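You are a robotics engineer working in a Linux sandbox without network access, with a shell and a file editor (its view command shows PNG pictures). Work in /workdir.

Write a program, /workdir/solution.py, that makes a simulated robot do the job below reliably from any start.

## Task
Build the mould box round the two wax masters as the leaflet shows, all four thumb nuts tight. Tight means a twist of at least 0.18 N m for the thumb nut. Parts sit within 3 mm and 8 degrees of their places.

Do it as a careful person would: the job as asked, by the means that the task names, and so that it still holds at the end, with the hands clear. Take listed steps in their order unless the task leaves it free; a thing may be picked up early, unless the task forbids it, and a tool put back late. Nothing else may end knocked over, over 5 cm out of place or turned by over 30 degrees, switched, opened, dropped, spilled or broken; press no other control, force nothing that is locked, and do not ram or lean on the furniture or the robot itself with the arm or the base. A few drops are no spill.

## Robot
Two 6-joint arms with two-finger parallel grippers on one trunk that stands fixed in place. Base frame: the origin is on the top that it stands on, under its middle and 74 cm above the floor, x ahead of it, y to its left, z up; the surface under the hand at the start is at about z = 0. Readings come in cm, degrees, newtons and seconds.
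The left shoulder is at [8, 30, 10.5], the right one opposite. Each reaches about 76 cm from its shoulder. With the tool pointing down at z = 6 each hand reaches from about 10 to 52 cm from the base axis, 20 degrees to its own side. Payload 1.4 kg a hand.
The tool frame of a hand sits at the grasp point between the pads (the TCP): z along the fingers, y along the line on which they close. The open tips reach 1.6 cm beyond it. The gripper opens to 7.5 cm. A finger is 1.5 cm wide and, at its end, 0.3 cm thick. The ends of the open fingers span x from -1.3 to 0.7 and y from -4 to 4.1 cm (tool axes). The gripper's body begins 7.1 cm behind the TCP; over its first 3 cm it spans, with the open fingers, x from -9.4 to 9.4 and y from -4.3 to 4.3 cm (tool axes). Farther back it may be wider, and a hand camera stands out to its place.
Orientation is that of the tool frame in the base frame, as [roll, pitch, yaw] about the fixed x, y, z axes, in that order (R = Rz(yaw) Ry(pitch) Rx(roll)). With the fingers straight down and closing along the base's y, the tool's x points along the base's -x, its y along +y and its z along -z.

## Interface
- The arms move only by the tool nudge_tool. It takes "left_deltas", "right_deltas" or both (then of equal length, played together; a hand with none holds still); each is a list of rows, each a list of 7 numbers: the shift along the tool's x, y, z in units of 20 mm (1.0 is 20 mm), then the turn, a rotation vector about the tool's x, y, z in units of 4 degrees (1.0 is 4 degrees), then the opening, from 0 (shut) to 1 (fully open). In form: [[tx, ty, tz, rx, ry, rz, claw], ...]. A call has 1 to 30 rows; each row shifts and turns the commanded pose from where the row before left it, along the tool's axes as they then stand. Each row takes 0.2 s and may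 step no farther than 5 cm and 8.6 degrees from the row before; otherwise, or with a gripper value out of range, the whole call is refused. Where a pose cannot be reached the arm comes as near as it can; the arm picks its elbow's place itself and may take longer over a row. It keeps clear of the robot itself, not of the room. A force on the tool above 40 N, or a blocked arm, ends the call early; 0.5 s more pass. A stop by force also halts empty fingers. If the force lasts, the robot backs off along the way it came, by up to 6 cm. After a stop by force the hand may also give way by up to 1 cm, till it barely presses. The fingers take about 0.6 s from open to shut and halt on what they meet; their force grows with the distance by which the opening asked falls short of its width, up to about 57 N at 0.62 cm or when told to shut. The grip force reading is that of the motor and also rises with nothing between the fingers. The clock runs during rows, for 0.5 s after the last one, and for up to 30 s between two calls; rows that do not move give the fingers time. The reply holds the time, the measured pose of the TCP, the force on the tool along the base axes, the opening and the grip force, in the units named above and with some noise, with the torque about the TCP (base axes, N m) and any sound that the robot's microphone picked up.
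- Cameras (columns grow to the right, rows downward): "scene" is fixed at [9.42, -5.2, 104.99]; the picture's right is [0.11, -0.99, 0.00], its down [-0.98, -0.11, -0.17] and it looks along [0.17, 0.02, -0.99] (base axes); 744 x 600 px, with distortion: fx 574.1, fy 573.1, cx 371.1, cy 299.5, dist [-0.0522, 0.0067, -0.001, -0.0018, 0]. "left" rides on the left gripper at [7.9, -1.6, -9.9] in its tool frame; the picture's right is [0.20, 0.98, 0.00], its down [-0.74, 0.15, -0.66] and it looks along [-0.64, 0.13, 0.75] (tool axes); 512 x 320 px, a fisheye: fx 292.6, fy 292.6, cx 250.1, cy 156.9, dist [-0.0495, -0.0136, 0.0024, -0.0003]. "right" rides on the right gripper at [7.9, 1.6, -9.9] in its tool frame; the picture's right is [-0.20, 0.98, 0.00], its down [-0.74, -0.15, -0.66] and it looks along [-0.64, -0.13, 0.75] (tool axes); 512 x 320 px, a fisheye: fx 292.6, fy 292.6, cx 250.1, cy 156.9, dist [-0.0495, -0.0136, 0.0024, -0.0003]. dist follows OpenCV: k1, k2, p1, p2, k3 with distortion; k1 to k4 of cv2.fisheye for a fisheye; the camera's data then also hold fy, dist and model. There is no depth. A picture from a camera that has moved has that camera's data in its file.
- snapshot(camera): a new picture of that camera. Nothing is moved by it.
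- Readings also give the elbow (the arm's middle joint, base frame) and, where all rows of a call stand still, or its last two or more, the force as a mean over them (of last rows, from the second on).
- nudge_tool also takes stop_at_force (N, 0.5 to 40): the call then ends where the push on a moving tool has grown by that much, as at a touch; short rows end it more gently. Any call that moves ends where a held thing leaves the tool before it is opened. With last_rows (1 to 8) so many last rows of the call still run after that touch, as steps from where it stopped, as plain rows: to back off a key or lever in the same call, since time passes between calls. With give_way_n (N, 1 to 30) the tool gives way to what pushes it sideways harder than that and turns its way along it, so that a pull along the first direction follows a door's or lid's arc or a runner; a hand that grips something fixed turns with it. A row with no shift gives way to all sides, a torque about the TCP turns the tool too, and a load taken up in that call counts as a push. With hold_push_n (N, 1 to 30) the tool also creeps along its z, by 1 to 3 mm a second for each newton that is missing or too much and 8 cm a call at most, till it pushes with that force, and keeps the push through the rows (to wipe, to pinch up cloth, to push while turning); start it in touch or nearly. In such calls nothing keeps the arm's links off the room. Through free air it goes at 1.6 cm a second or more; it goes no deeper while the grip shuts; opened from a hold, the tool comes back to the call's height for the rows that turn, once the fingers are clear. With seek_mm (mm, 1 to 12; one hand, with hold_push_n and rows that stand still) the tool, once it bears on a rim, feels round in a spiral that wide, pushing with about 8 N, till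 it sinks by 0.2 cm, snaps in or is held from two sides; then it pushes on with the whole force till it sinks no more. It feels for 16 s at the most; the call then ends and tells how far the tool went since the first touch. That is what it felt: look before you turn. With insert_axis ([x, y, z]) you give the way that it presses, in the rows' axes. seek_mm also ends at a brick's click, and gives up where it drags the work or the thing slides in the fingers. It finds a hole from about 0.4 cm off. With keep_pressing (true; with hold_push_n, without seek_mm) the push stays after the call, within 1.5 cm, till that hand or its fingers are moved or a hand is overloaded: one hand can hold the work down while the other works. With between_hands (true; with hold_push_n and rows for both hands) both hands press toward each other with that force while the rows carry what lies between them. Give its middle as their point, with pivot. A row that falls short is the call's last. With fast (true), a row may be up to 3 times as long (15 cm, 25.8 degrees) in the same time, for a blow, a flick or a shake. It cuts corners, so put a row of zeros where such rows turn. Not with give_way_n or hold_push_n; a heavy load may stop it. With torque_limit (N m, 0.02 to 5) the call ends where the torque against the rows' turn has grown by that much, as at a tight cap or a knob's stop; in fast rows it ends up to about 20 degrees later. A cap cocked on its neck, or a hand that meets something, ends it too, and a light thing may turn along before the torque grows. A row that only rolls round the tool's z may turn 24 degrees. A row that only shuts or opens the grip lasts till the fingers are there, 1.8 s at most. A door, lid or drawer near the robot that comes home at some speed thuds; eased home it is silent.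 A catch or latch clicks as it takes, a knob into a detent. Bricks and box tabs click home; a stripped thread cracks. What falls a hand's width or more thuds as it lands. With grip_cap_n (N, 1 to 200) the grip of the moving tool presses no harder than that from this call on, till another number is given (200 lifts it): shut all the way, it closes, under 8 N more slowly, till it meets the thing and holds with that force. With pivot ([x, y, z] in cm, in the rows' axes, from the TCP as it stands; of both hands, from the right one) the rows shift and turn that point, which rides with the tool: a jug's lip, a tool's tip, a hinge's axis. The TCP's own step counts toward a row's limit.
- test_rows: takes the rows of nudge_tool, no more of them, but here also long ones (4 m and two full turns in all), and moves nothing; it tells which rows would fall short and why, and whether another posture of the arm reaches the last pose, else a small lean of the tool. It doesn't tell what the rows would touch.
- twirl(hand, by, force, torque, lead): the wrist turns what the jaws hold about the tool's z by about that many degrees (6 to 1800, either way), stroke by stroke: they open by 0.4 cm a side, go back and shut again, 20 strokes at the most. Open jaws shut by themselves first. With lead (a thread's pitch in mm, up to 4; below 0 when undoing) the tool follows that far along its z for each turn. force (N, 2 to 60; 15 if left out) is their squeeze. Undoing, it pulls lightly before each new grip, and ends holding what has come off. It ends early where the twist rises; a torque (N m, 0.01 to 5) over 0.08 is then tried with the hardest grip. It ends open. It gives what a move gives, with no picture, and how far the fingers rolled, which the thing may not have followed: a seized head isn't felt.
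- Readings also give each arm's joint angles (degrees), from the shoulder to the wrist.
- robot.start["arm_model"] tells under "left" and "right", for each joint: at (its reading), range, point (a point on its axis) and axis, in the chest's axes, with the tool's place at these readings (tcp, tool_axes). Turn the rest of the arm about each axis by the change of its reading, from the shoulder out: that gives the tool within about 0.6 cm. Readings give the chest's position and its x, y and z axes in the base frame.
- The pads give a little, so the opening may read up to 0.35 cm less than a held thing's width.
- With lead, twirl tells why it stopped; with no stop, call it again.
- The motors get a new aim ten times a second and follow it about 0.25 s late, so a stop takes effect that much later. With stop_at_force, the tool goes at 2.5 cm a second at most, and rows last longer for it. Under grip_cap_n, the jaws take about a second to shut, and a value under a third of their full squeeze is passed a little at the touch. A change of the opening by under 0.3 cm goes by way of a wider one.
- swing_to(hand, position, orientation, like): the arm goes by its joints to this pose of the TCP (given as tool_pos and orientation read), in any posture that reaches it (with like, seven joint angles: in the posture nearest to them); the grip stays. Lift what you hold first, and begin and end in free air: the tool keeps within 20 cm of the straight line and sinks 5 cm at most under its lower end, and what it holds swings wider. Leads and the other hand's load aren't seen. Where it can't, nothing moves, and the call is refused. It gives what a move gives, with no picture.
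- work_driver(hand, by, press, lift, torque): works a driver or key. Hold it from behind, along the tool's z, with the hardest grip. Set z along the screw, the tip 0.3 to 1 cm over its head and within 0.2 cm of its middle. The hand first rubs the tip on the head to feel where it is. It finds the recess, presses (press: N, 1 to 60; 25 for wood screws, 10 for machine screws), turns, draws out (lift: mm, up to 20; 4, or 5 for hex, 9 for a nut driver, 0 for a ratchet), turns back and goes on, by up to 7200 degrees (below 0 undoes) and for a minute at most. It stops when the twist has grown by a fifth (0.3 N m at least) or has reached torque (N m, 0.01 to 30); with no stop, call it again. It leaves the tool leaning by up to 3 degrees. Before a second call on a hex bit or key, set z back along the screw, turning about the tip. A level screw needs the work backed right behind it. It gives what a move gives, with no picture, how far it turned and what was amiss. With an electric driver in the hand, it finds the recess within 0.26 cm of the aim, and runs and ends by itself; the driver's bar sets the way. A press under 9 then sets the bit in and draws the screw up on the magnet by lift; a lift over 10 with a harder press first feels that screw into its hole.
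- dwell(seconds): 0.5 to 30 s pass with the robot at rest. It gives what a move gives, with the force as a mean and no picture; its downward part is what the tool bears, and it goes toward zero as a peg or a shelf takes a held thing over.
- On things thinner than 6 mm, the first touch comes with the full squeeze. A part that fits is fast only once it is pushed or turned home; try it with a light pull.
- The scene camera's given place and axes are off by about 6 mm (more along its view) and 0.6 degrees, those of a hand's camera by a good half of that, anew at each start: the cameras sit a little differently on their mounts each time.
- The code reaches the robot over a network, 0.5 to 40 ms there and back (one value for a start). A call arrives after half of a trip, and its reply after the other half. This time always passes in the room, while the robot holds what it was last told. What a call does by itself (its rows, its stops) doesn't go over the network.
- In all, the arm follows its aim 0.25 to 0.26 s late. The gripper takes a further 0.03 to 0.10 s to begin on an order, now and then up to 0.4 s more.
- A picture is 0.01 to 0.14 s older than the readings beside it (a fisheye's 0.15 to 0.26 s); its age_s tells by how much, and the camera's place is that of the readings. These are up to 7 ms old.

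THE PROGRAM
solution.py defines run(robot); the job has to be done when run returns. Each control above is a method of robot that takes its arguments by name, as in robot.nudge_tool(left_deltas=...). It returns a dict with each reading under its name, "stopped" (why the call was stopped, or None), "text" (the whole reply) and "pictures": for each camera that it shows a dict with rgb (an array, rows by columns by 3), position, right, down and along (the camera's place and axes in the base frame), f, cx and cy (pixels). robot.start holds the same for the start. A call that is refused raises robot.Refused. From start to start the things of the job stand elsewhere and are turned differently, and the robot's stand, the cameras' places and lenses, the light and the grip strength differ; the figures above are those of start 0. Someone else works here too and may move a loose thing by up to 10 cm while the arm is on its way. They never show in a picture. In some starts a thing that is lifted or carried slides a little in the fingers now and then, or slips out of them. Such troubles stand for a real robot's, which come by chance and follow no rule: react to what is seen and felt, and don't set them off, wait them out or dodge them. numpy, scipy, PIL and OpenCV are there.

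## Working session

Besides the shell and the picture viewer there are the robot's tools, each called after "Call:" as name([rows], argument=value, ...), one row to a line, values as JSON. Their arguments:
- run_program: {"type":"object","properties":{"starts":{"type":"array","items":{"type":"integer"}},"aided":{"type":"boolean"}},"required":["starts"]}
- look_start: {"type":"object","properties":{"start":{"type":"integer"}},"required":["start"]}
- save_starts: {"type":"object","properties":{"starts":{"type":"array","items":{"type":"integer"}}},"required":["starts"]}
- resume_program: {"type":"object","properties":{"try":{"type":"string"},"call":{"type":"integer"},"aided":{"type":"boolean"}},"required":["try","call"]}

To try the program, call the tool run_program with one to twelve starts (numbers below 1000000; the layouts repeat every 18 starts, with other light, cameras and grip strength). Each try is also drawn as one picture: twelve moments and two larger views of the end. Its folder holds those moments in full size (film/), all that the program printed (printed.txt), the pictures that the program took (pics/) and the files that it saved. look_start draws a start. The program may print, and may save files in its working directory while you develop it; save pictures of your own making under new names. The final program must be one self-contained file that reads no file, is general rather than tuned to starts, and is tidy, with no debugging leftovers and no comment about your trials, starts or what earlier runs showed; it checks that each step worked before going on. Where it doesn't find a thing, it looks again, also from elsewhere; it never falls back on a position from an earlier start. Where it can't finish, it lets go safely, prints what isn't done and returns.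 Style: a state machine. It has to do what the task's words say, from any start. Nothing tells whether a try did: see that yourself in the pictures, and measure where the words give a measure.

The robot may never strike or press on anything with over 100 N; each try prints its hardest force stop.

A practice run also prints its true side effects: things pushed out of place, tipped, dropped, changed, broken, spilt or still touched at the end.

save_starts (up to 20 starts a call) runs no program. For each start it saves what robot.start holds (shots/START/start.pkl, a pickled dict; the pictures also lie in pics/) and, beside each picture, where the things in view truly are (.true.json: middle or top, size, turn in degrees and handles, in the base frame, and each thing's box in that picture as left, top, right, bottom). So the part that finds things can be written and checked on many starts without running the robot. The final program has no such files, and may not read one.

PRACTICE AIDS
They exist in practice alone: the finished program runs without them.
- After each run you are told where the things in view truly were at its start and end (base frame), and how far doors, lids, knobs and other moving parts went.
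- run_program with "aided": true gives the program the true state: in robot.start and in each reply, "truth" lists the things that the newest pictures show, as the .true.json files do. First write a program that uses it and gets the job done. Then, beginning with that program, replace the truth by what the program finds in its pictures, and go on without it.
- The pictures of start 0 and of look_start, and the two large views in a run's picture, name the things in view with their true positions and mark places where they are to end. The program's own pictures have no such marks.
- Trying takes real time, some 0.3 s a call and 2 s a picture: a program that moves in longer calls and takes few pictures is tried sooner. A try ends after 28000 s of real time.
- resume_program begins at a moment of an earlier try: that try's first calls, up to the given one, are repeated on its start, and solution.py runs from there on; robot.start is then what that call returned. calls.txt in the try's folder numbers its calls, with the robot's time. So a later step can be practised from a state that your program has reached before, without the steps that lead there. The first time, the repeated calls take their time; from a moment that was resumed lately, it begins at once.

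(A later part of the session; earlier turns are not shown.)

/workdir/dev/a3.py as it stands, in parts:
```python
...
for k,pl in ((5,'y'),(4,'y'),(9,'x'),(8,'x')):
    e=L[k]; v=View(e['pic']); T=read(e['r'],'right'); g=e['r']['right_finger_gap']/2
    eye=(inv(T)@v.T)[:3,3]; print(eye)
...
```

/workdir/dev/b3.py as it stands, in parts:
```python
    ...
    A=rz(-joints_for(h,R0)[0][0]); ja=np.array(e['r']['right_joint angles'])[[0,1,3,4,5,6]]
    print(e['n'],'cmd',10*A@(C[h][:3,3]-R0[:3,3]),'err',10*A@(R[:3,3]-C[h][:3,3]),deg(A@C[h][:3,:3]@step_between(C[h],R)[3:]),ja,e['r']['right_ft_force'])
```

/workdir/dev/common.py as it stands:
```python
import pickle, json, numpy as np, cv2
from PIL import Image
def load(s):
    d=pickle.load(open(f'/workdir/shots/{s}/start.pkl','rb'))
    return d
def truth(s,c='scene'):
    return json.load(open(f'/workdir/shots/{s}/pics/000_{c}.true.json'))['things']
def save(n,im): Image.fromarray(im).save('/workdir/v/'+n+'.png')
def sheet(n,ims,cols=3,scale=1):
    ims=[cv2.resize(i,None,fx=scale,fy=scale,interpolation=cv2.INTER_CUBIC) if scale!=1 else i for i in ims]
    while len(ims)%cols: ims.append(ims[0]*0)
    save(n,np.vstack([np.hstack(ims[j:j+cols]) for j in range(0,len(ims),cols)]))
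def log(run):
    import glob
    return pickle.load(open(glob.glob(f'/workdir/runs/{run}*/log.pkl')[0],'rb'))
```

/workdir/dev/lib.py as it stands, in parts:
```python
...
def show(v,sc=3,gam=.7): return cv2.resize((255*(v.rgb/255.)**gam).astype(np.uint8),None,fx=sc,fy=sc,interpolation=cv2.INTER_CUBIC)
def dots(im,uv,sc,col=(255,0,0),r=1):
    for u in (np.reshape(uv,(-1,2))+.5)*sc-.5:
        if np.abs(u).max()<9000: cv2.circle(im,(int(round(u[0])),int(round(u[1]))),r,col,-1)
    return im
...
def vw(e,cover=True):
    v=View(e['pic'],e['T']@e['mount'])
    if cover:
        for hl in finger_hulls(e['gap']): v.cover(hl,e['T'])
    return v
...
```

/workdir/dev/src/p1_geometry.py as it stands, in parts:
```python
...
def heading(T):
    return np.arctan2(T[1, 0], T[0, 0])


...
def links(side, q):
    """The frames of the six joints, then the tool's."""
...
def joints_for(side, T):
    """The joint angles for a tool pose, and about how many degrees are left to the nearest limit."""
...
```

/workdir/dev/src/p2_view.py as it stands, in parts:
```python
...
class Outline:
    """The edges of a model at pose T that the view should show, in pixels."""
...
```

```bash
cd /workdir/dev; cat src/p5_plan.py exp.py
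```

```text
# ======================================================================================
# The kinds of things, and how they are gripped
# ======================================================================================

@dataclass(eq=False)
class Kind:
    name: str
    boxes: list
    edges: object = None
    folds: int = 2                  # in so many turns about its z it is the same
    holds: list = ()                # poses of the tool in its frame, each with a cost
    width: float = 0.0              # between the pads
    room: float = 2.0               # by which the fingers stand wider on the way in
    squeeze: float = 30.0
    rise: float = 7.5               # above its seat, where it clears what it is put on


@dataclass(eq=False)
class Thing:
    kind: Kind
    T: np.ndarray

    @property
    def boxes(self):
        return [box.at(self.T) for box in self.kind.boxes]


def holds_at(places, tilts, best):
    return [(tool_pose(p, yaw, tilt), cost + abs(tilt - best) / 25) for p, yaw, cost in places for tilt in tilts]


def wall_kind(name, length):
    places = [((x, 0, 4.1), 0, abs(x) / 3) for x in (0, -1.2)]
    return Kind(name, [block(length, 0.4, 0, 4.4)], wall_edges(length), 2, holds_at(places, TILTS, 15), 0.4, 1.6, 40, 5.4)


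def frame_kind():
    places = [((x, y, 1.0), 0, abs(x) / 3) for x in (0, -2) for y in (4.2, -4.2)]
    return Kind("frame", FRAME_BARS, frame_edges, 2, holds_at(places, TILTS, 15), 2.0, 1.8, 50, 3.0)


TILTS = (0, 10, 20, 30, 38, 45)
POST = Kind("post", [block(2.2, 2.2, 0, 4.5)], post_edges, 4, holds_at([((0, 0, 3.6), 0, 0), ((0, 0, 2.6), 0, 0.4)], TILTS, 10), 2.2)
ROSE = Kind("rose", [drum(3.7, 0, 2.6)], rose_edges, 24, holds_at([((0, 0, 2.2), 0, 0)], TILTS, 10), 3.6, squeeze=30)
DAISY = Kind("daisy", [drum(3.8, 0, 2.2)], daisy_edges, 24, holds_at([((0, 0, 2.1), 0, 0)], TILTS, 10), 3.7, squeeze=30)
NUT = Kind("nut", [drum(2.5, 0, 1.6)], nut_edges, 24, holds_at([((0, 0, 1.9), 0, 0)], TILTS, 0), 2.5, squeeze=20, rise=2.5)
LONG_WALL, SHORT_WALL = wall_kind("long wall", 10.5), wall_kind("short wall", 6.5)
FRAME = frame_kind()


# ======================================================================================
# Planning
# ======================================================================================

def hand_points(side, gap):
    """Points on the surface of the gripper and of its camera, in the tool's frame."""
    points = []
    for z in (1.62, 1.2, 0.6, 0, -0.6, -1.2, -1.9, -2.6, -3.3, -4, -4.7):
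        back = np.interp(z, (-4.6, -3.5, -2.2, 1.4, 1.62), (-9, -6, -4, -0.8, -0.3))
        thick = np.interp(z, (-4.6, -0.97, 1.62), (2.25, 0.73, 0.31))
        points += [(x, sign * (gap / 2 + y), z) for x in np.linspace(back, 0.5, int((0.5 - back) / 0.8) + 2)
                   for sign in (-1, 1) for y in (0, thick)]
    points += [(x, y, -5.5) for x in np.linspace(-9.4, 0.6, 10) for y in np.linspace(-4.6, 4.6, 9)]
    points += [(x, y, z) for x in (-9.4, -4.4, 0.6) for y in (-4.6, 0, 4.6) for z in (-8, -11, -15, -20)]
    camera = Box(pose(None, (8.6, -1.6 * SIDES[side], -10.6)), np.full(3, 1.6)).points(1.6)
    return np.vstack([points, camera, [(x, -0.2 * x * SIDES[side], -10.5) for x in (2, 3.5, 5, 6.5)]])


def clearance(points, boxes):
    """The least distance of points from boxes and from the table, up to 3 cm."""
    low, high = points.min(axis=0) - 3, points.max(axis=0) + 3
    least = min(3.0, points[:, 2].min() + 0.5)
    for box in boxes:
        extent = np.abs(box.T[:3, :3]) @ box.half
        if np.all(box.T[:3, 3] + extent > low) and np.all(box.T[:3, 3] - extent < high):
            least = min(least, box.distance(points).min())
    return least


def backed(T, way):
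    return T @ pose(None, (0, 0, -way))


def strain(side, poses, hand, boxes):
    """A cost for how near the poses come to the joints' limits and to the boxes; infinite if too near."""
    margin = 15.0
    for T in poses:
        margin = min(margin, joints_for(side, T)[1])
        if margin < 3:
            return np.inf
    room = min(clearance(apply(T, hand), boxes) for T in poses)
    return np.inf if room < 0.15 else 6 / margin + 0.5 / min(room, 1.5)


def ways_to(q0, q1):
    """Ways between two postures, first the straight one, then higher, wider and nearer arcs."""
    share = np.linspace(0, 1, 49)[:, None]
    yield q0 + (q1 - q0) * share
    level = q0 + (q1 - q0) * (1 - np.cos(np.pi * np.clip((share - 0.08) / 0.84, 0, 1))) / 2
    height = np.sin(np.pi * np.minimum(np.minimum(share, 1 - share) / 0.5, 0.5))
    for shoulder, elbow in ((4, 0), (8, 0), (13, 0), (0, -12), (0, -25), (20, 8), (30, 20), (45, 35)):
        yield np.clip(level + height * rad([0, -shoulder, elbow, 0, 0, 0]), JOINT_LOW + 0.01, JOINT_HIGH - 0.01)


def paced(side, way, pace=4.0):
    """Joint angles along a way, one set a row."""
    tools = [links(side, q)[-1] for q in way]
    steps = np.array([step_between(A, B) for A, B in zip(tools, tools[1:])])
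    rows = np.r_[0, np.cumsum(np.maximum(norm(steps[:, :3], axis=1) / pace, deg(norm(steps[:, 3:], axis=1)) / 7.5) + 1e-6)]
    speed = np.minimum(1, np.minimum(*[np.arange(1, int(rows[-1]) + 5)[::k] for k in (1, -1)]) / 3.5)
    at = np.cumsum(speed) / speed.sum() * rows[-1]
    return np.array([np.interp(at, rows, joint) for joint in way.T]).T


def way_between(arm, T, points, boxes, wanted=1.3):
    """Joint angles on which the points of the tool's frame reach the pose T clear of the boxes, or None."""
    goal, margin = arm.joints(T)
    if margin < 0:
        return None

    def room(tool, q):
        return min(clearance(apply(tool, points), boxes), upper_arm_room(arm.side, q, tool) + wanted)

    ends = [(room(tool, q), tool[:3, 3]) for tool, q in ((arm.T, arm.q), (T, goal))]
    best, least_lack = None, np.inf
    for way in ways_to(arm.q, goal):
        lack = 0.0
        for q in way:
            tool = arm.calibration.tool(arm.side, q, arm.play)
            need = min(wanted, *(free - 0.1 + 0.2 * norm(tool[:3, 3] - place) for free, place in ends))
            free = room(tool, q)
            lack = max(lack, need - free if free > min(need - 0.15, 0.4) else np.inf)
            if lack >= least_lack:
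                break
        else:
            best, least_lack = way, lack
            if lack == 0:
                break
    return None if best is None else paced(arm.side, best)
from common import *
from lib import *
from b1 import things
from rec import Rec
FIXED=[block(8,8,0,100),block(9,20,0,0.6,6,30),block(9,20,0,.6,6,-30),drum(11,0,12,6,30),drum(11,0,12,6,-30),block(200,10,0,100,0,60)]
def viewpoint(target,yaw,tilt,distance,off=26):
    R=tool_pose((0,0,0),yaw,tilt)[:3,:3]
    return pose(R,target-R@(np.array([7.9,0,-9.9])+distance*np.array([-np.sin(rad(off)),0,np.cos(rad(off))])))
class J:
    def __init__(s,robot,start,plate):
        s.robot=Rec(robot); s.robot.job=s; s.calibration=Calibration(); s.calibration.guess_plate(upright(*plate),.01,.01)
        s.arms={h:Arm(s.robot,h,s.calibration) for h in SIDES}; s.things=things(start); s.placed=[]; s.held={h:None for h in SIDES}
    def boxes(s,but=()):
        return FIXED+[b.at(s.calibration.plate) for b in PLATE_BOXES]+[b for t in s.things if t not in but for b in t.boxes]
    def travel(s,a,T):
        pts=hand_points(a.side,a.gap); H=s.held[a.side]
        if H: pts=np.vstack([pts]+[b.at(H.T).points() for b in H.kind.boxes])
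        w=way_between(a,T,pts,s.boxes())
        if w is None: raise Exception('no way')
        return a.follow(w,rest=2)
    def extra(s,eye):
        ps=[t for t in s.placed if t.kind is POST]; out=[]
        for t in ps:
            T=inv(s.calibration.plate)@t.T; T=upright(*np.round(T[:2,3]),PLATE_TOP); e=turned(post_edges(apply(inv(T),eye)),T); out.append(e[unhidden(e[:,:3],eye,[drum(.6,6.1,STUD_TOP,*T[:2,3])])])
        return out if ps else [shank_edges(eye)]
    def save(s):
        r=s.robot; s.robot=None
        for a in s.arms.values(): a.robot=None
        for t in s.things+[h for h in s.held.values() if h]: t.kind=t.kind.name if t.kind.edges else t.kind
        n=r.base+len(r.log); pickle.dump(s,open('ckpt%d.pkl'%n,'wb')); s.attach(r); print('ckpt',n)
    def attach(s,r):
        s.robot=r; r.job=s
        for a in s.arms.values(): a.robot=r
        for t in s.things+[h for h in s.held.values() if h]: t.kind=KINDS.get(t.kind,t.kind)
    def sight(s,a,search=0,model=None,hiders=()):
        v=a.view(); c=s.calibration; H=s.held[a.side]
        if H:
            for b in H.kind.boxes: v.cover(b.points(9),a.T@H.T)
        full=model or (lambda eye: np.vstack([plate_edges(eye),stud_edges(eye)]+s.extra(eye)))
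        T0=a.T; f=fit_edges(v,full,c.plate,c.plate_doubt(a.side,a.q,a.play)*4,search=search,reaches=(10,7,5,3,2,2) if search else (4,3,2,2),hiders=[b for t in s.things for b in t.boxes])
        if f.agreement>.55: c.learn(a.side,a.q,a.play,f)
        d=a.T[:3,3]-T0[:3,3]
        if s.robot.tag!='cal': print('  sight %.2f n%d'%(f.agreement,f.count),d,deg(step_between(T0,a.T)[3:]))
        return v
    def calibrate(s,a,n=6):
        s.robot.tag='mount'; print('mount',a.find_mount(),a.mount[:3,3]); c=s.calibration; s.robot.tag='cal'
        C=[viewpoint(c.plate[:3,3]+Z,yaw,tilt,d) for yaw in range(-150,151,20) for tilt in (0,12,24,36) for d in (21,26)]
        C=[(T,a.joints(T)[0]) for T in C if T[2,3]>11.5 and a.joints(T)[1]>5]
        for k in range(n):
            T,q=max(C,key=lambda e:np.linalg.slogdet(c.plate_doubt(a.side,e[1],a.play))[1]-(8 if k==0 else 1)*np.abs(e[1]-a.q).max())
            s.travel(a,T); s.sight(a,24 if k<4 else 10)
    def park(s,a): s.travel(a,tool_pose((26,36*SIDES[a.side],17),0,12))
    def options(s,a,t,G,seat=False):
        K=t.kind; out=[]; bx=s.boxes([t])
        for k in range(K.folds):
            P=t.T@pose(rz(2*np.pi*k/K.folds)); T=P@G
            if seat: cost=strain(a.side,[moved(T,K.rise*Z),T],hand_points(a.side,K.width+.8),[b for b in bx if norm(b.T[:2,3]-P[:2,3])>.2])
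            else: cost=strain(a.side,[T,backed(T,6),backed(T,3),moved(backed(T,4),2*Z)],hand_points(a.side,K.width+K.room),bx)
            out.append((cost+.2*abs(joints_for(a.side,T)[0][5]),P))
        return min(out,key=lambda e:e[0])
    def plan(s,a,t,seat):
        best=(np.inf,)
        for G,c in t.kind.holds:
            c1,P1=s.options(a,t,G)
            if c1==np.inf: continue
            c2,P2=s.options(a,Thing(t.kind,seat),G,True) if seat is not None else (0,None)
            if c+c1+c2<best[0]: best=(c+c1+c2,G,P1,P2)
        return best
def miss(a,T): 
    return np.r_[a.T[:3,3]-T[:3,3],deg(T[:3,:3]@step_between(T,a.T)[3:])]
def fmt(T): return '%s tilt%s'%(T[:3,3],deg(T[:2,2]))
class K(J):
    def locate(s,a,t,search=10,v=None):
        v=v or a.view(); starts=[t.T@pose(rz(rad(d))) for d in (range(0,72,18) if t.kind is ROSE and search else [0])]
        f=max((fit_edges(v,t.kind.edges,upright(*S[:2,3],t.level,heading(S)),spread([.5,.5,.15],[.3,.3,10 if t.kind is ROSE else 3]),search=search,reaches=(5,3,2,2),start=S) for S in starts),key=lambda f:f.agreement)
        print('  locate %.2f'%f.agreement,f.T[:3,3]-t.T[:3,3])
        if f.agreement>.4: t.T=upright(*f.T[:3,3],heading(f.T))
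    def inhand(s,a,v):
        H=s.held[a.side]; A=carry_over(H.T)
        f=fit_edges(v,H.kind.edges,a.T@H.gripped,A@spread([.12,.05,.12],[.7,3,4 if H.kind is ROSE else .7])@A.T,reaches=(5,3,2,2),start=a.T@H.T); N=inv(a.T)@f.T
        d=step_between(np.eye(4),N@inv(H.gripped)); print('  inhand %.2f'%f.agreement,d[:3],deg(d[3:]))
        if f.agreement>.4: H.T=N
    def pick(s,a,t,seat):
        Kd=t.kind; cost,G,P,S=s.plan(a,t,seat); print(Kd.name,a.side,'cost %.1f tilt %d'%(cost,180-lean(G))); s.robot.tag=Kd.name+' hover'
        T=P@G; t.level=t.T[2,3]; P0=P
        def aim(): 
            d=heading(P0)-heading(t.T); k=2*np.pi/Kd.folds; return t.T@pose(rz(np.round(d/k)*k if Kd.folds<9 else d))
        a.set_gap(Kd.width+Kd.room); s.travel(a,backed(T,6)); s.locate(a,t); T=aim()@G
        a.slide(T); a.settle(T,within=.1,tries=2); s.robot.tag=Kd.name+' at'; s.locate(a,t,0); T=aim()@G; a.settle(T,within=.1,tries=2)
        H=inv(a.T)@aim(); turn=inv(aim())@t.T; a.set_gap(0,grip_cap_n=Kd.squeeze); a.send([a.command]*4)
        print('  gap',a.gap,'force',a.reply[a.side+'_grasp_force'],'off',(H@G)[:3,3]); 
        D=H@G; H=pose(ry(np.arctan2(D[0,2],D[2,2])),[D[0,3],0,D[2,3]])@inv(G)
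        s.things.remove(t); s.held[a.side]=Thing(Kd,H@turn); s.held[a.side].gripped=H@turn; S=S@turn; s.robot.tag=Kd.name+' lifted'
        U=moved(a.T,2*Z); a.follow([a.joints(P)[0] for P in straight(a.T,U,1)+straight(U,backed(U,4))],rest=2); s.inhand(a,a.view())
        return S
    def hover(s,a,S,up):
        H=s.held[a.side]; s.robot.tag=H.kind.name+' over'
        s.travel(a,moved(S@inv(H.T),H.kind.rise*Z))
        if up!=H.kind.rise: a.slide(moved(S@inv(H.T),up*Z),rest=2)
        rel=inv(s.calibration.plate)@S; v=s.sight(a); s.inhand(a,a.view()); S=s.calibration.plate@rel
        n=len(s.robot.log); a.settle(moved(S@inv(H.T),up*Z),H.T[:3,3]); print('  settled',len(s.robot.log)-n,fmt(inv(S)@a.T@H.T)); return S
    def state(s,a,S,w):
        print('  ',w,fmt(inv(S)@a.T@s.held[a.side].T),a.reply[a.side+'_ft_force'],'gap',a.gap)
    def release(s,a,S):
        H=s.held[a.side]; s.robot.tag=H.kind.name+' down'; a.picture(); a.set_gap(H.kind.width+.9); s.held[a.side]=None
        t=Thing(H.kind,S); s.things.append(t); s.placed.append(t); a.slide(moved(a.T,H.kind.rise*Z),rest=2); s.robot.tag=H.kind.name+' placed'; a.picture()
    def bring(s,a,t,seat,up):
        S=s.pick(a,t,s.calibration.plate@seat); S=s.hover(a,S,up); H=s.held[a.side]
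        st=a.slide(moved(S@inv(H.T),-.6*Z),pace=.5,stop_at_force=8); s.state(a,S,'down')
        if (inv(S)@a.T@H.T)[2,3]>.3:
            s.robot.tag=H.kind.name+' stuck'; a.picture()
            a.send([a.command]*3,hold_push_n=10,seek_mm=4,insert_axis=(-a.read[2,:3]).tolist()); s.state(a,S,'seek')
        s.release(a,S)

KINDS={k.name:k for k in (ROSE,DAISY,POST,NUT,LONG_WALL,SHORT_WALL,FRAME)}
def resume(robot,run,n):
    import glob
    j=pickle.load(open(glob.glob('/workdir/runs/%s*/ckpt%d.pkl'%(run,n))[0],'rb')); r=Rec(robot); r.base=n; j.attach(r); return j
```

```bash
cd /workdir/dev; cat rec.py lib.py b7.py b1.py common.py; cat ../runs/015_start0/printed.txt | head -80; ls ../runs/015_start0 ../runs/015_start0/film | head -50
```

```text
"""development only: wraps the robot and logs every call"""
import pickle,numpy as np
class Rec:
    def __init__(s,robot): s.r=robot; s.start=robot.start; s.Refused=robot.Refused; s.log=[]; s.tag=''; s.job=None; s.loud=True; s.base=0
    def __getattr__(s,n):
        f=getattr(s.r,n)
        def g(**k):
            r=f(**k); e=dict(n=s.base+len(s.log)+1,call=n,args=k,r=r,tag=s.tag); s.log.append(e)
            if n=='snapshot' and s.job is not None and k['camera'] in s.job.arms:
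                a=s.job.arms[k['camera']]; e.update(pic=r['pictures'][a.side],h=a.side,T=a.T,mount=a.mount,gap=a.gap,q=a.q,play=a.play,plate=s.job.calibration.plate,held=(lambda H:H and (H.kind.name,H.T))(s.job.held[a.side]),things=[(t.kind.name,t.T) for t in s.job.things])
            if n!='snapshot' and s.loud:
                extra=[l for l in r['text'].split('\n') if not any(l.startswith(p) for p in ('clock','left_','right_','chest','stops so far','left joints','right joints'))]
                extra=[l for l in extra if not l.startswith('stopped')]
                if (r.get('stopped') and 'as much as' not in r['stopped']) or extra: print('  >>',e['n'],str(r.get('stopped'))[:60],'|',' '.join(extra)[:400])
            return r
        return g
    def dump(s,**k): pickle.dump(s.log,open('log.pkl','wb')); pickle.dump(k,open('state.pkl','wb'))
import glob,os
for _f in sorted(glob.glob('/workdir/dev/src/p*.py')):
    exec(compile(open(_f).read(),_f,'exec'))
np.set_printoptions(precision=2,suppress=True,linewidth=200)
def read(r,h): return pose(Rotation.from_euler('xyz',r[h+'_orientation'],degrees=True).as_matrix(),r[h+'_tool_pos'])
def campose(p):
    u,_,vt=np.linalg.svd(np.array([p['right'],p['down'],p['along']]).T); return pose(u@vt,p['position'])
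def show(v,sc=3,gam=.7): return cv2.resize((255*(v.rgb/255.)**gam).astype(np.uint8),None,fx=sc,fy=sc,interpolation=cv2.INTER_CUBIC)
def dots(im,uv,sc,col=(255,0,0),r=1):
    for u in (np.reshape(uv,(-1,2))+.5)*sc-.5:
        if np.abs(u).max()<9000: cv2.circle(im,(int(round(u[0])),int(round(u[1]))),r,col,-1)
    return im
def crop(im,uv,sc,w,h=None):
    h=h or w; u=(np.array(uv)*sc).astype(int); im=np.pad(im,((h,h),(w,w),(0,0))); u=np.clip(u,0,[im.shape[1]-2*w,im.shape[0]-2*h])
    return im[u[1]+h//2:u[1]+h//2+h,u[0]+w//2:u[0]+w//2+w]
def vw(e,cover=True):
    v=View(e['pic'],e['T']@e['mount'])
    if cover:
        for hl in finger_hulls(e['gap']): v.cover(hl,e['T'])
    return v
def rect(v,T,z,half,n=480,grid=.5,gam=.7):
    g=np.linspace(-half,half,n); P=np.stack(np.meshgrid(g,-g),-1); P=np.dstack([P,np.full((n,n),z)])
    uv=v.project(P,T).astype(np.float32); im=cv2.remap((255*(v.rgb/255.)**gam).astype(np.uint8),uv[...,0],uv[...,1],cv2.INTER_CUBIC)
    for a in np.arange(-int(half/grid),int(half/grid)+1)*grid:
        for b in np.arange(-int(half/grid),int(half/grid)+1)*grid:
            cv2.circle(im,(int((a/half+1)/2*(n-1)),int((b/half+1)/2*(n-1))),2 if a==0 or b==0 else 1,(255,0,0),-1)
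    return im
def overlay(v,model,T,w=320,sc=2.5,hiders=()):
    im=show(v,sc); o=Outline(v,model,T,hiders)
    if len(o.uv):
        q,tr=o.find(2.5); ok=(tr>.5)&(norm(q-o.uv,axis=1)<1.2)
        dots(im,o.uv[ok],sc,(255,0,255)); dots(im,o.uv[~ok],sc,(0,255,255))
    return crop(im,o.uv.mean(0) if len(o.uv) else (256,160),sc,w)
from common import *
from lib import *
import sys
KINDS={k.name:k for k in (ROSE,DAISY,POST,NUT,LONG_WALL,SHORT_WALL,FRAME)}
L=[e for e in log(sys.argv[1]) if 'pic' in e and any(w in e['tag'] for w in sys.argv[2].split(','))]
ims=[]
for e in L[int(sys.argv[3]):int(sys.argv[4])]:
    v=vw(e); im=show(v,1.5)
    if e['held']:
        o=Outline(v,KINDS[e['held'][0]].edges,e['T']@e['held'][1]); dots(im,o.uv,1.5,(255,0,255))
    dots(im,v.project([(*p,PIN_TOP) for p in PINS]+[(*p,STUD_TOP) for p in STUDS],e['plate']),1.5,(0,255,255),2)
    im=np.ascontiguousarray(im[:400,150:630]); cv2.putText(im,'%d %s'%(e['n'],e['tag']),(5,18),0,.6,(255,255,0),2); ims.append(im)
sheet('a',ims,4)
from common import *
from lib import *
import time
def kind_of(n):
    for k,K in (('rose',ROSE),('daisy',DAISY),('post',POST),('nut',NUT),('long',LONG_WALL),('short',SHORT_WALL)):
        if k in n: return K
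    if n=='blue top frame': return FRAME
def things(s):
    T={}
    for c in ('scene','left','right'):
        for t in truth(s,c): T[(t['name'],tuple(t['centre']))]=t
    out=[]
    for t in T.values():
        K=kind_of(t['name']); P=upright(*t['centre'][:2],t['foot_top_z'][0],rad(t['yaw']))
        if K: out.append(Thing(K,P))
        elif t['name']=='wall rest': out.append(Thing(Kind('rest',[block(13,16.5,0,1.8)]),P))
    return out
if __name__=='__main__':
  # placements over the plate's range
  for cx,cy in ((32.5,-17),(32.5,-5.5),(32.5,0),(32.5,4.5),(32.5,8)):
    P=upright(cx,cy); B=[b.at(P) for b in PLATE_BOXES]
    ms=[drum(3.8,1.2,3.8,*p).at(P) for p in PINS]; ps=[block(2.2,2.2,1.2,5.7,*p).at(P) for p in STUDS]
    print('plate',cx,cy)
    for K,seats,bx in ((POST,[upright(*p,1.2) for p in STUDS],ms),(LONG_WALL,[upright(x,0,1.2,np.pi/2) for x in(4,-4)],ms+ps),(SHORT_WALL,[upright(0,y,1.2) for y in(6,-6)],ms+ps),(FRAME,[upright(0,0,5.7,np.pi/2)],ps),(NUT,[upright(*p,6.5) for p in STUDS],[])):
        line_=K.name
        for S in seats:
            line_+=' |'
            for h in SIDES:
                hand=hand_points(h,K.width+.8); ok=set()
                bb=[b for b in B+bx if K in (LONG_WALL,SHORT_WALL,FRAME) or norm(b.T[:2,3]-(P@S)[:2,3])>.1]
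                for G,c in (K.holds if K is not NUT else K.holds[:1]):
                    for k in range(K.folds):
                        T=P@S@pose(rz(2*np.pi*k/K.folds))@G
                        if strain(h,[moved(T,K.rise*Z),T],hand,bb)<9: ok.add(round(180-lean(G)) if K is not NUT else k)
                line_+=' %s:%s'%(h[0],('%d-%d'%(min(ok),max(ok)) if K is not NUT else len(ok)) if ok else '--')
        print('  ',line_)
import pickle, json, numpy as np, cv2
from PIL import Image
def load(s):
    d=pickle.load(open(f'/workdir/shots/{s}/start.pkl','rb'))
    return d
def truth(s,c='scene'):
    return json.load(open(f'/workdir/shots/{s}/pics/000_{c}.true.json'))['things']
def save(n,im): Image.fromarray(im).save('/workdir/v/'+n+'.png')
def sheet(n,ims,cols=3,scale=1):
    ims=[cv2.resize(i,None,fx=scale,fy=scale,interpolation=cv2.INTER_CUBIC) if scale!=1 else i for i in ims]
    while len(ims)%cols: ims.append(ims[0]*0)
    save(n,np.vstack([np.hstack(ims[j:j+cols]) for j in range(0,len(ims),cols)]))
def log(run):
    import glob
    return pickle.load(open(glob.glob(f'/workdir/runs/{run}*/log.pkl')[0],'rb'))
short wall right cost 2.6 tilt 19
  locate 0.69 [-0.04 -0.13 -0.03]
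  locate 0.72 [ 0.02  0.01 -0.04]
  gap 0.32 force 34.3 off [ 0.03 -0.02 -0.06]
  inhand 0.88 [ 0.02 -0.01  0.02] [ 0.03 -0.17 -0.3 ]
  sight 0.83 n323 [ 0.04  0.01 -0.05] [-0.26 -0.04 -0.03]
  inhand 0.91 [ 0.04 -0.01  0.02] [ 0.12  0.13 -0.29]
  settled 5 [ 0.07 -0.02  5.3 ] tilt[-0.02  0.05]
   down [-0.03 -0.05 -0.1 ] tilt[ 0.28 -0.03] [0.7, 0.4, 4.5] gap 0.32
short wall right cost 2.6 tilt 10
  locate 0.71 [ 0.01 -0.22 -0.05]
  locate 0.68 [-0.05  0.06  0.05]
  gap 0.32 force 36.2 off [ 0.01 -0.08 -0.17]
  inhand 0.84 [ 0.02 -0.02  0.03] [ 0.08 -0.52 -0.36]
  sight 0.83 n274 [ 0.06  0.03 -0.03] [ 0.07 -0.1   0.04]
  inhand 0.86 [ 0.03 -0.02  0.03] [-0.06 -0.55 -0.3 ]
  settled 3 [-0.01 -0.04  5.27] tilt[ 0.27 -0.04]
   down [-0.08 -0.01 -0.06] tilt[ 0.19 -0.2 ] [0.4, 0.6, 6.1] gap 0.32
long wall right cost 2.3 tilt 19
  locate 0.70 [-0.   -0.05 -0.11]
  locate 0.78 [ 0.   -0.07  0.02]
  gap 0.32 force 35.1 off [ 0.05 -0.01 -0.08]
  inhand 0.86 [ 0.03 -0.01  0.05] [-0.08  0.54 -0.45]
  sight 0.75 n137 [ 0.02 -0.03 -0.03] [-0.07  0.12  0.04]
  inhand 0.88 [ 0.03 -0.01  0.05] [-0.23  0.29 -0.46]
  settled 5 [-0.11  0.01  5.5 ] tilt[ 0.33 -0.26]
   down [-0.19  0.13  4.25] tilt[ 0.45 -0.51] [-0.9, -0.9, -0.2] gap 0.32
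  >> 244 None | the right tool went since the first touch: [0.34, -0.01, -0.3]
   seek [-0.64  0.47  3.85] tilt[3.82 0.26] [-1.3, -2.1, 10.6] gap 0.32
long wall right cost 3.1 tilt 19
  locate 0.43 [-0.17 -0.21 -0.08]
  locate 0.00 [0.   0.   0.08]
  gap 0.03 force 0.0 off [0.18 0.22 0.36]
  inhand 0.00 [-0.  0. -0.] [0. 0. 0.]
  sight 0.74 n222 [-0.04 -0.04 -0.09] [-0.29  0.1  -0.11]
  inhand 0.00 [ 0. -0. -0.] [-0.01  0.08 -0.03]
  settled 5 [-0.07 -0.05  5.36] tilt[ 0.22 -0.  ]
   down [ 0.03  0.6  -2.69] tilt[-1.07 -0.02] [-1.1, -0.8, 3.4] gap 0.03
ckpt 275
frame right cost 2.7 tilt 30
  locate 0.84 [-0.05 -0.01 -0.09]
  locate 0.36 [ 0.11  0.64 -0.29]
  gap 0.0 force 4.0 off [ 1.16 -0.02  0.69]
  inhand 0.14 [0.1  0.03 0.14] [-0.38  2.62  0.56]
  sight 0.66 n78 [-0.01 -0.01  0.  ] [ 0.03 -0.02 -0.11]
  inhand 0.14 [-0.02 -0.05 -0.  ] [ 0.06 -1.38  0.07]
  settled 5 [ 0.08 -0.02  2.89] tilt[0.13 0.19]
   down [ 0.01  0.68 -2.64] tilt[-1.17 -0.07] [0.3, -0.3, 1.4] gap 0.0
ckpt 303
../runs/015_start0:
calls.txt
ckpt275.pkl
ckpt303.pkl
film
film.png
log.pkl
pics
printed.txt
solution.py
state.pkl

../runs/015_start0/film:
00_0s.png
01_29s.png
02_50s.png
03_76s.png
04_100s.png
05_129s.png
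06_152s.png
07_190s.png
08_240s.png
09_303s.png
10_359s.png
11_433s.png
```

```bash
cd /workdir/dev; python b7.py 015 "long wall,frame" 0 16
```

```text
(no output)
```

View /workdir/v/a.png

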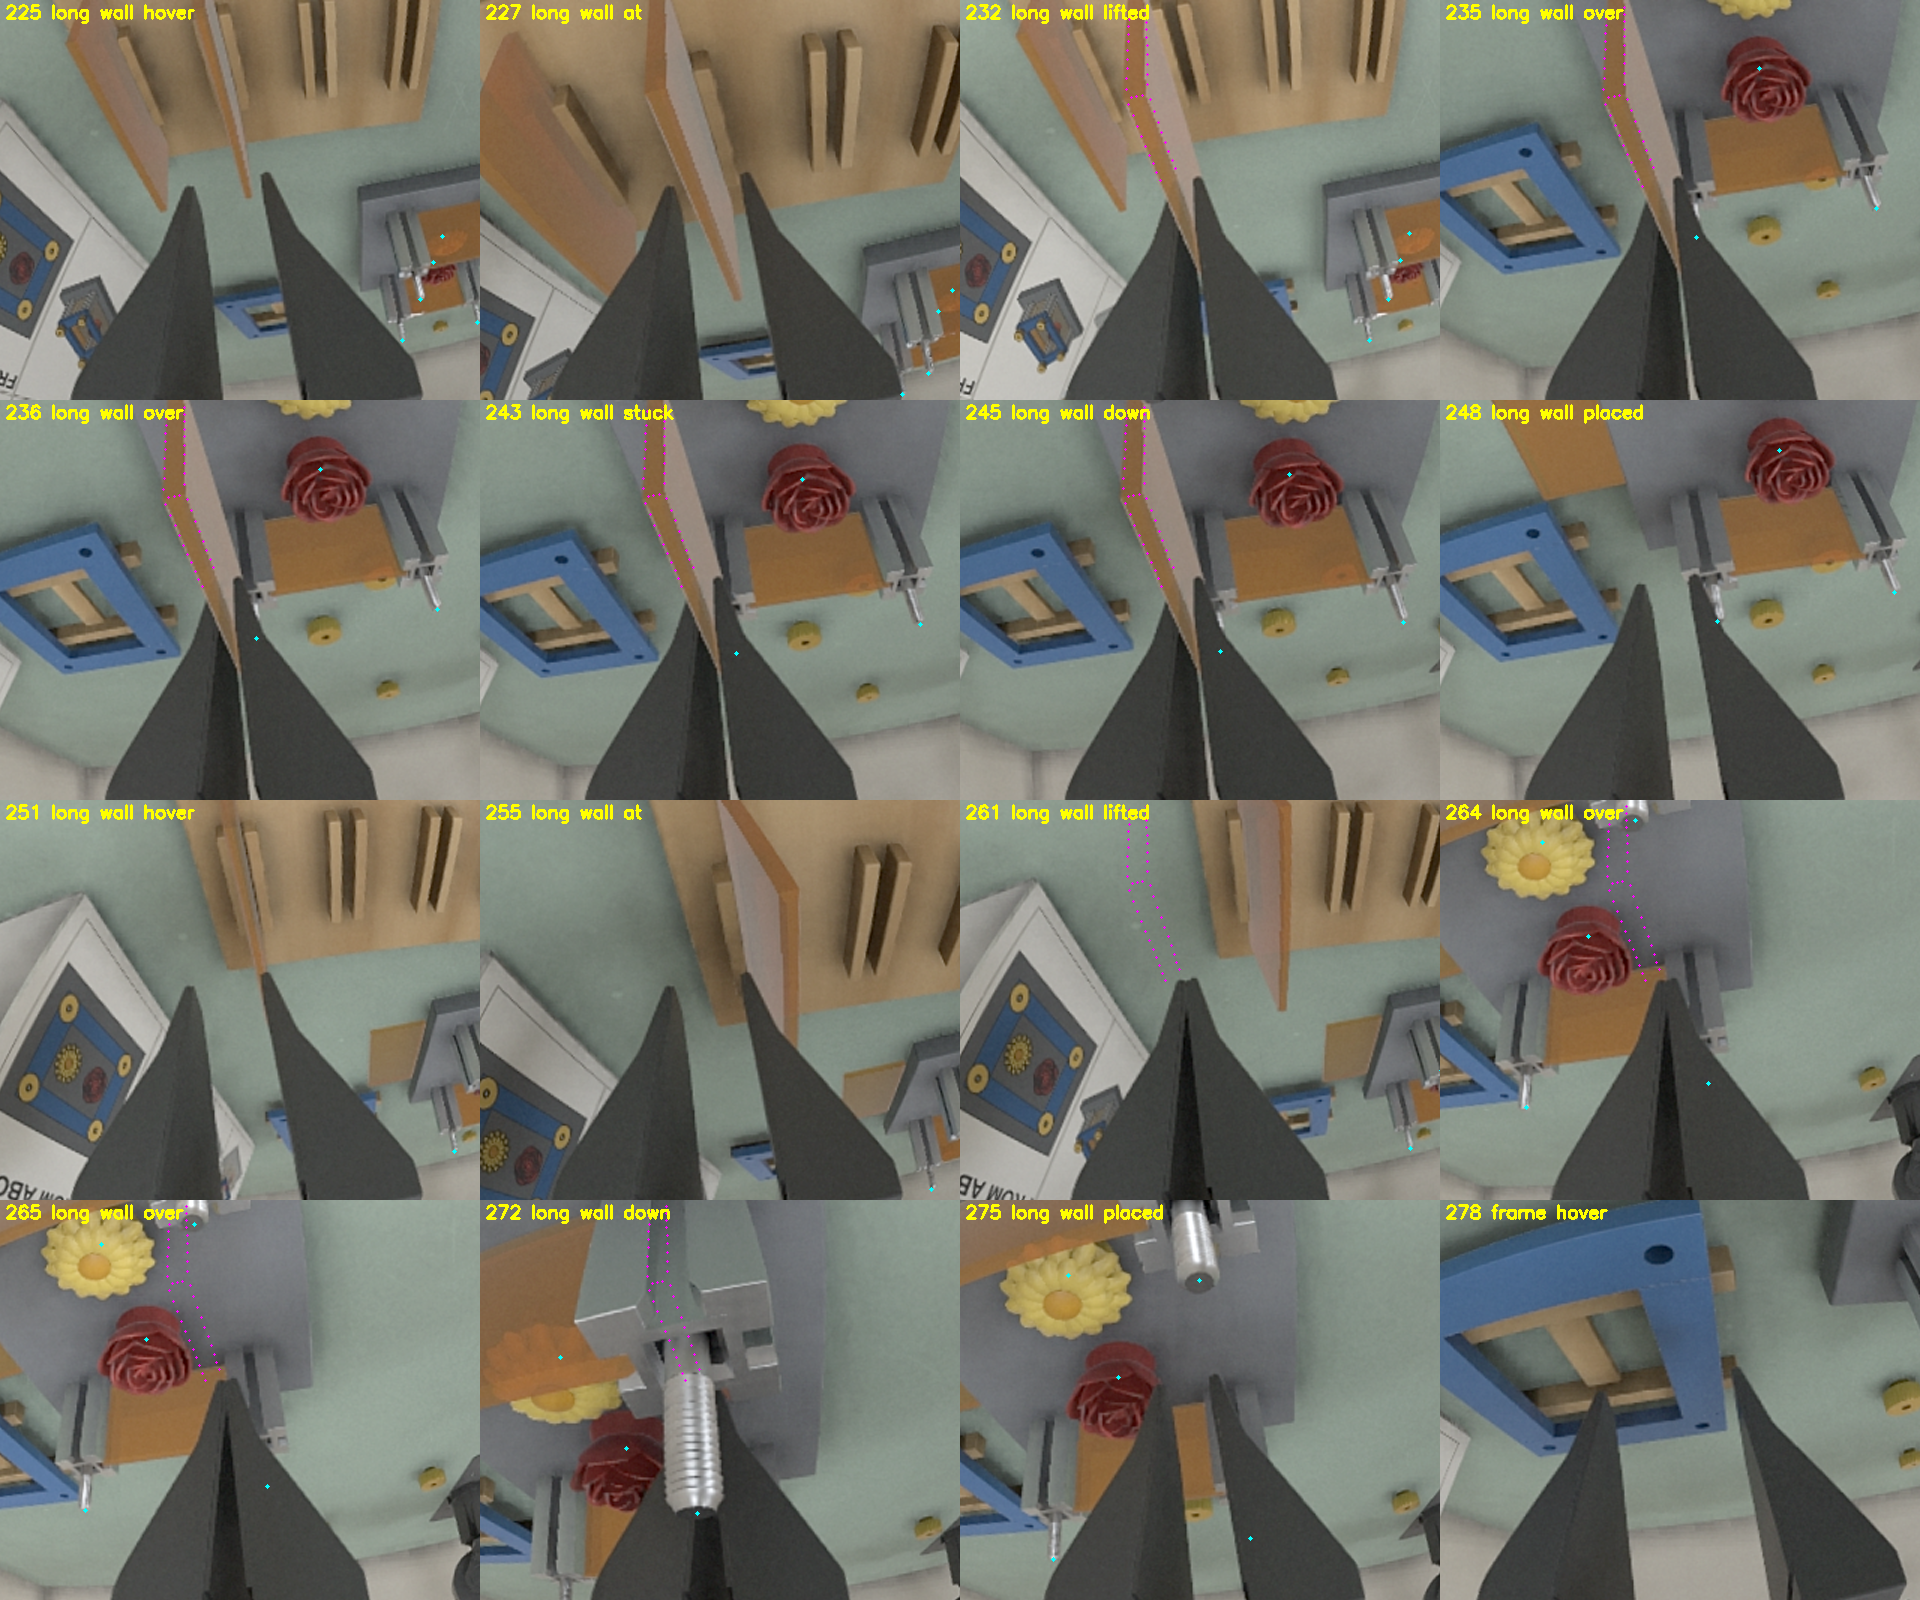

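```bash
cd /workdir/dev; python - <<'E'
from common import *
from lib import *
KINDS={k.name:k for k in (ROSE,DAISY,POST,NUT,LONG_WALL,SHORT_WALL,FRAME)}
L=[e for e in log('015') if 'pic' in e and e['n'] in (225,232,251,278,281,282,283,284,285,286,287,288,289,290)]
ims=[]
for e in L:
    v=vw(e); im=show(v,1.25)
    for k,T in e['things']:
        if k in ('long wall','frame'):
            o=Outline(v,KINDS[k].edges,T); dots(im,o.uv,1.25,(255,0,255))
    cv2.putText(im,'%d %s'%(e['n'],e['tag']),(5,18),0,.6,(255,255,0),2); ims.append(im)
sheet('a',ims,3)
for e in log('015'):
    if 276<=e['n']<=290 and e['call']!='snapshot': r=e['r']; print(e['n'],r['clock'],r['right_tool_pos'],r['right_ft_force'],r['right_finger_gap'],r['stopped'])
E
```

```text
276 397.4 [30.08, -4.55, 6.87] [0.1, 0.6, 0.2] 3.83 None
277 401.1 [45.38, 3.66, 5.6] [-0.2, -0.1, 1.2] 3.83 None
279 402.7 [46.44, 7.37, 4.16] [1.6, -1.6, 10.7] 3.83 None
280 403.8 [46.24, 7.35, 4.1] [-1.2, -2.9, 10.7] 3.81 None
281 404.8 [45.49, 7.49, 3.99] [1.2, -0.2, 11.7] 3.81 None
283 405.7 [44.79, 7.45, 3.94] [2.0, 0.7, 14.2] 3.81 None
284 406.6 [44.45, 7.27, 3.77] [2.3, 0.0, 15.1] 3.81 None
285 408.4 [43.6, 7.16, 3.69] [1.1, 0.7, 15.0] 0.0 None
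286 409.7 [43.58, 7.16, 3.69] [0.5, 0.2, 15.0] 0.0 None
287 412.4 [44.29, 5.15, 6.26] [-0.4, -0.3, -0.9] 0.0 None
289 415.5 [29.39, -4.09, 9.26] [0.2, 1.6, 0.5] 0.0 None
290 416.8 [29.26, -3.93, 8.96] [-0.2, 0.6, -0.4] 0.0 None
```

View /workdir/v/a.png

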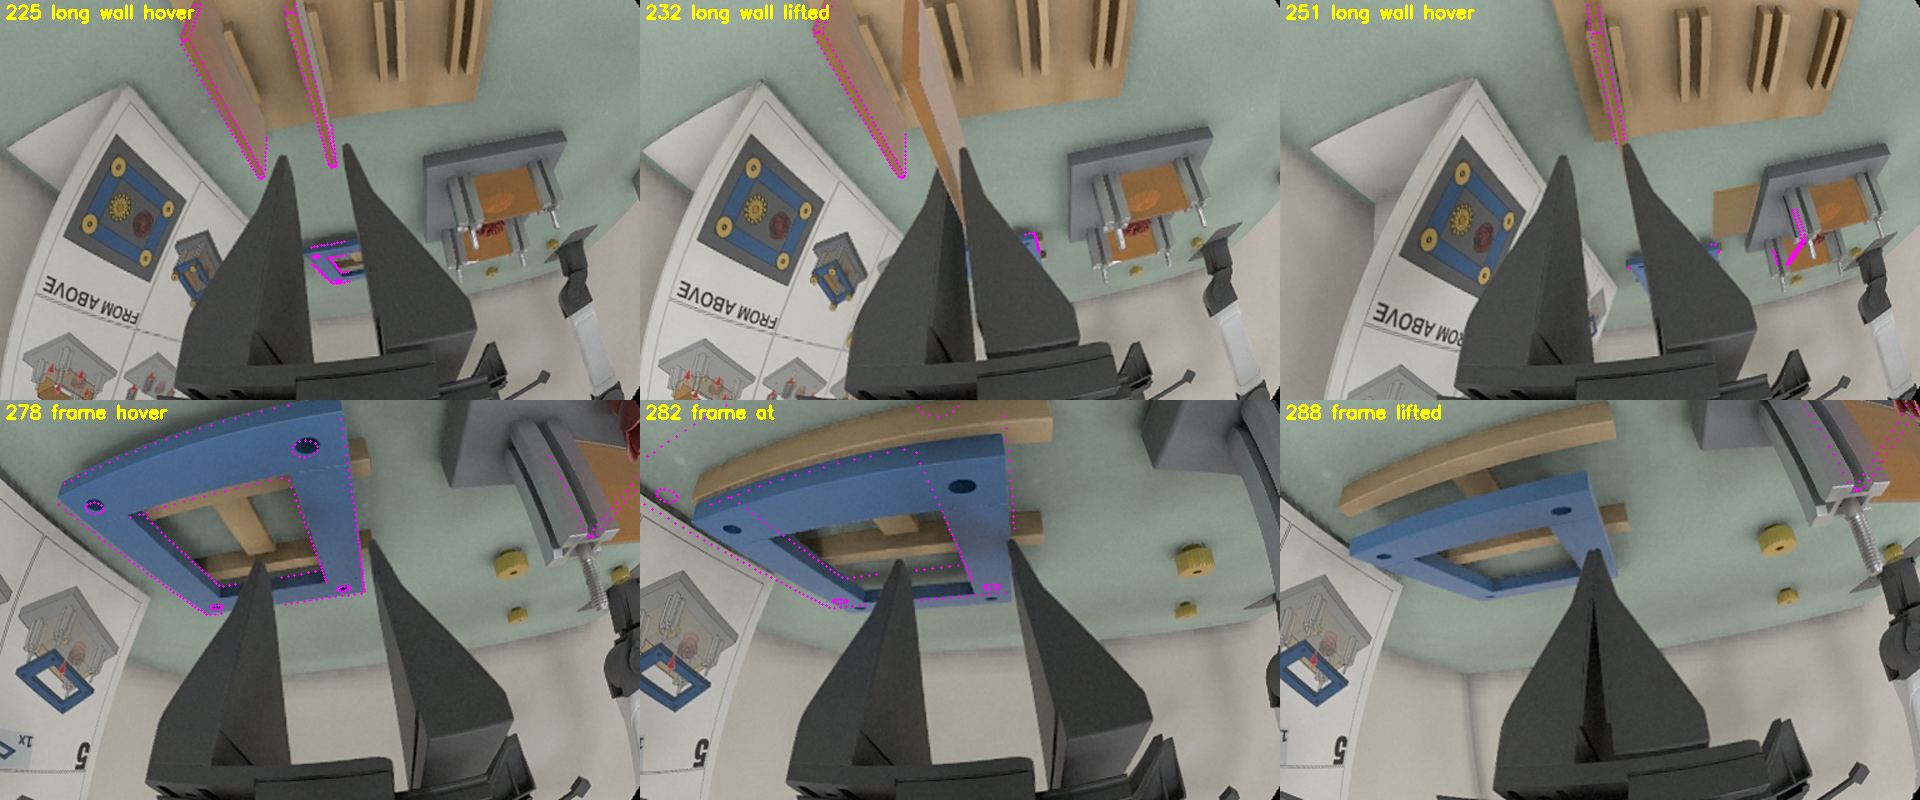

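```bash
cd /workdir/dev; python - <<'E'
from common import *
from lib import *
Lg=log('015')
for e in Lg:
    if 246<=e['n']<=262 or 275<=e['n']<=288:
        r=e['r']
        if e['call']=='snapshot':
            print(e['n'],e['tag'],'T',e['T'][:3,3],'z',e['T'][:3,2],'x',e['T'][:3,0],'q',deg(e['q']),'margin %.1f'%joints_for('right',links('right',e['q'])[-1])[1], 'cam',(e['T']@e['mount'])[:3,3])
        else: print(e['n'],len(e['args']['right_deltas']),r['right_tool_pos'],r['right_orientation'],r['right_ft_force'],r['right_ft_torque'],r['stopped'])
e=[e for e in Lg if e['n']==278][0]
for k,T in e['things']:
    if k in('frame','long wall','rest'): print(k,T[:3,3],deg(heading(T)))
print([ (t['name'],t['centre'],t.get('size'),t['yaw']) for t in truth(0) if 'leaf' in t['name'] or 'rest' in t['name'] or 'frame' in t['name']])
E
```

```text
246 2 [37.63, -4.2, 8.0] [-178.2, 22.3, -85.7] [1.8, 1.0, 1.6] [0.0, 0.09, 0.0] None
247 7 [38.25, -4.03, 10.91] [-178.4, 21.5, -85.5] [-0.5, -0.6, -0.8] [0.05, 0.03, -0.02] None
248 long wall placed T [37.91 -4.64 10.72] z [-0.03  0.38 -0.92] x [ 0.02 -0.92 -0.38] q [ 36.85  24.64 -12.45  64.53  17.13 -55.34] margin 23.5 cam [ 36.89 -15.31  16.42]
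249 2 [38.3, -4.12, 11.07] [-178.1, 20.9, -85.4] [0.1, -0.4, -1.0] [0.01, -0.01, 0.0] None
250 13 [50.33, -30.03, 9.0] [-178.1, 16.4, -91.1] [-1.3, -0.5, -1.0] [-0.01, -0.05, -0.03] None
251 long wall hover T [ 50.07 -30.61   9.17] z [ 0.04  0.32 -0.95] x [-0.08 -0.94 -0.32] q [ -0.64  38.37 -30.04  79.55  16.37 -88.96] margin 8.5 cam [ 47.72 -40.68  15.52]
252 5 [51.1, -28.48, 3.57] [-176.2, 16.1, -89.8] [4.3, -1.2, 3.2] [-0.04, 0.11, 0.08] None
253 2 [49.01, -28.0, 3.58] [-179.4, 17.5, -90.6] [0.8, -0.2, 0.4] [-0.05, -0.02, 0.0] None
254 2 [49.11, -27.99, 4.42] [-179.4, 17.7, -91.0] [-0.2, -0.3, 0.5] [0.03, -0.02, 0.04] None
255 long wall at T [ 48.87 -28.59   4.52] z [ 0.01  0.34 -0.94] x [-0.07 -0.94 -0.34] q [  1.53  36.43 -16.42  68.56  17.65 -87.15] margin 19.4 cam [ 46.76 -38.82  10.71]
256 2 [49.36, -27.95, 4.86] [-178.9, 17.9, -90.7] [-2.1, -0.4, -0.2] [-0.01, -0.02, 0.0] None
257 2 [49.7, -28.32, 5.1] [-178.2, 18.2, -90.7] [2.7, 0.7, 0.1] [-0.06, 0.06, -0.01] None
258 2 [49.64, -28.33, 4.94] [-178.4, 18.1, -90.7] [-0.1, 0.4, -1.4] [-0.03, 0.06, -0.02] None
259 4 [49.62, -28.24, 4.89] [-178.6, 18.1, -90.6] [0.3, 0.2, -0.1] [0.03, -0.02, 0.0] None
260 10 [50.34, -29.46, 9.06] [-178.1, 16.9, -90.2] [-1.5, 0.9, -0.3] [-0.03, 0.01, 0.01] None
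261 long wall lifted T [ 50.09 -30.05   9.23] z [ 0.03  0.33 -0.94] x [-0.06 -0.94 -0.33] q [ -0.1   38.47 -30.32  79.84  16.89 -89.32] margin 8.2 cam [ 47.89 -40.21  15.49]
262 22 [29.41, -4.56, 9.57] [-176.7, 18.5, -86.0] [0.8, 0.4, -0.5] [0.05, 0.01, 0.0] None
275 long wall placed T [29.61 -5.16  6.41] z [-0.01  0.31 -0.95] x [ 0.01 -0.95 -0.31] q [ 46.65  12.16  13.67  50.28  10.87 -45.24] margin 37.7 cam [ 28.32 -15.33  12.91]
276 2 [30.08, -4.55, 6.87] [-176.9, 17.2, -86.4] [0.1, 0.6, 0.2] [0.01, 0.02, 0.0] None
277 15 [45.38, 3.66, 5.6] [-175.9, 27.8, -84.6] [-0.2, -0.1, 1.2] [-0.04, -0.01, -0.03] None
278 frame hover T [45.11  2.83  5.23] z [-0.    0.48 -0.88] x [ 0.03 -0.88 -0.48] q [ 37.63  46.1  -33.48  58.11  20.82 -53.19] margin 16.8 cam [43.93 -8.4   9.69]
279 5 [46.44, 7.37, 4.16] [-171.8, 31.5, -83.7] [1.6, -1.6, 10.7] [-0.07, 0.28, -0.01] None
280 2 [46.24, 7.35, 4.1] [-170.3, 32.0, -83.1] [-1.2, -2.9, 10.7] [0.0, 0.16, 0.05] None
281 2 [45.49, 7.49, 3.99] [-171.4, 31.9, -83.5] [1.2, -0.2, 11.7] [0.05, 0.17, 0.0] None
282 frame at T [45.41  6.38  3.45] z [ 0.06  0.54 -0.84] x [ 0.04 -0.84 -0.54] q [ 40.67  46.32 -28.4   45.65  20.39 -48.54] margin 21.2 cam [43.74 -5.1   7.  ]
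283 2 [44.79, 7.45, 3.94] [-173.1, 31.8, -84.1] [2.0, 0.7, 14.2] [0.02, 0.2, 0.0] None
284 2 [44.45, 7.27, 3.77] [-175.1, 31.4, -84.7] [2.3, 0.0, 15.1] [0.06, 0.19, 0.04] None
285 2 [43.6, 7.16, 3.69] [-177.1, 31.3, -85.0] [1.1, 0.7, 15.0] [0.11, -0.02, 0.0] None
286 4 [43.58, 7.16, 3.69] [-177.1, 31.3, -85.0] [0.5, 0.2, 15.0] [0.09, -0.02, -0.03] None
287 11 [44.29, 5.15, 6.26] [-177.6, 29.8, -84.9] [-0.4, -0.3, -0.9] [0.01, 0.04, 0.0] None
288 frame lifted T [44.03  4.31  5.89] z [-0.03  0.51 -0.86] x [ 0.02 -0.86 -0.51] q [ 38.91  46.42 -35.24  59.07  22.91 -51.51] margin 15.3 cam [43.07 -7.06 10.03]
frame [48.6  5.7  1.2] -89.0
rest [ 43.1 -28.    0. ] -95.0
long wall [36.5 -5.5  1.6] -90.00034783701513
long wall [28.5 -5.5  1.6] -90.00039113278818
[('blue top frame', [48.6, 5.7, 1.6], [14.4, 10.4, 0.8], -89.0), ('wall rest', [43.1, -28.0, 0.9], [13.0, 16.5, 1.8], -95.0)]
```

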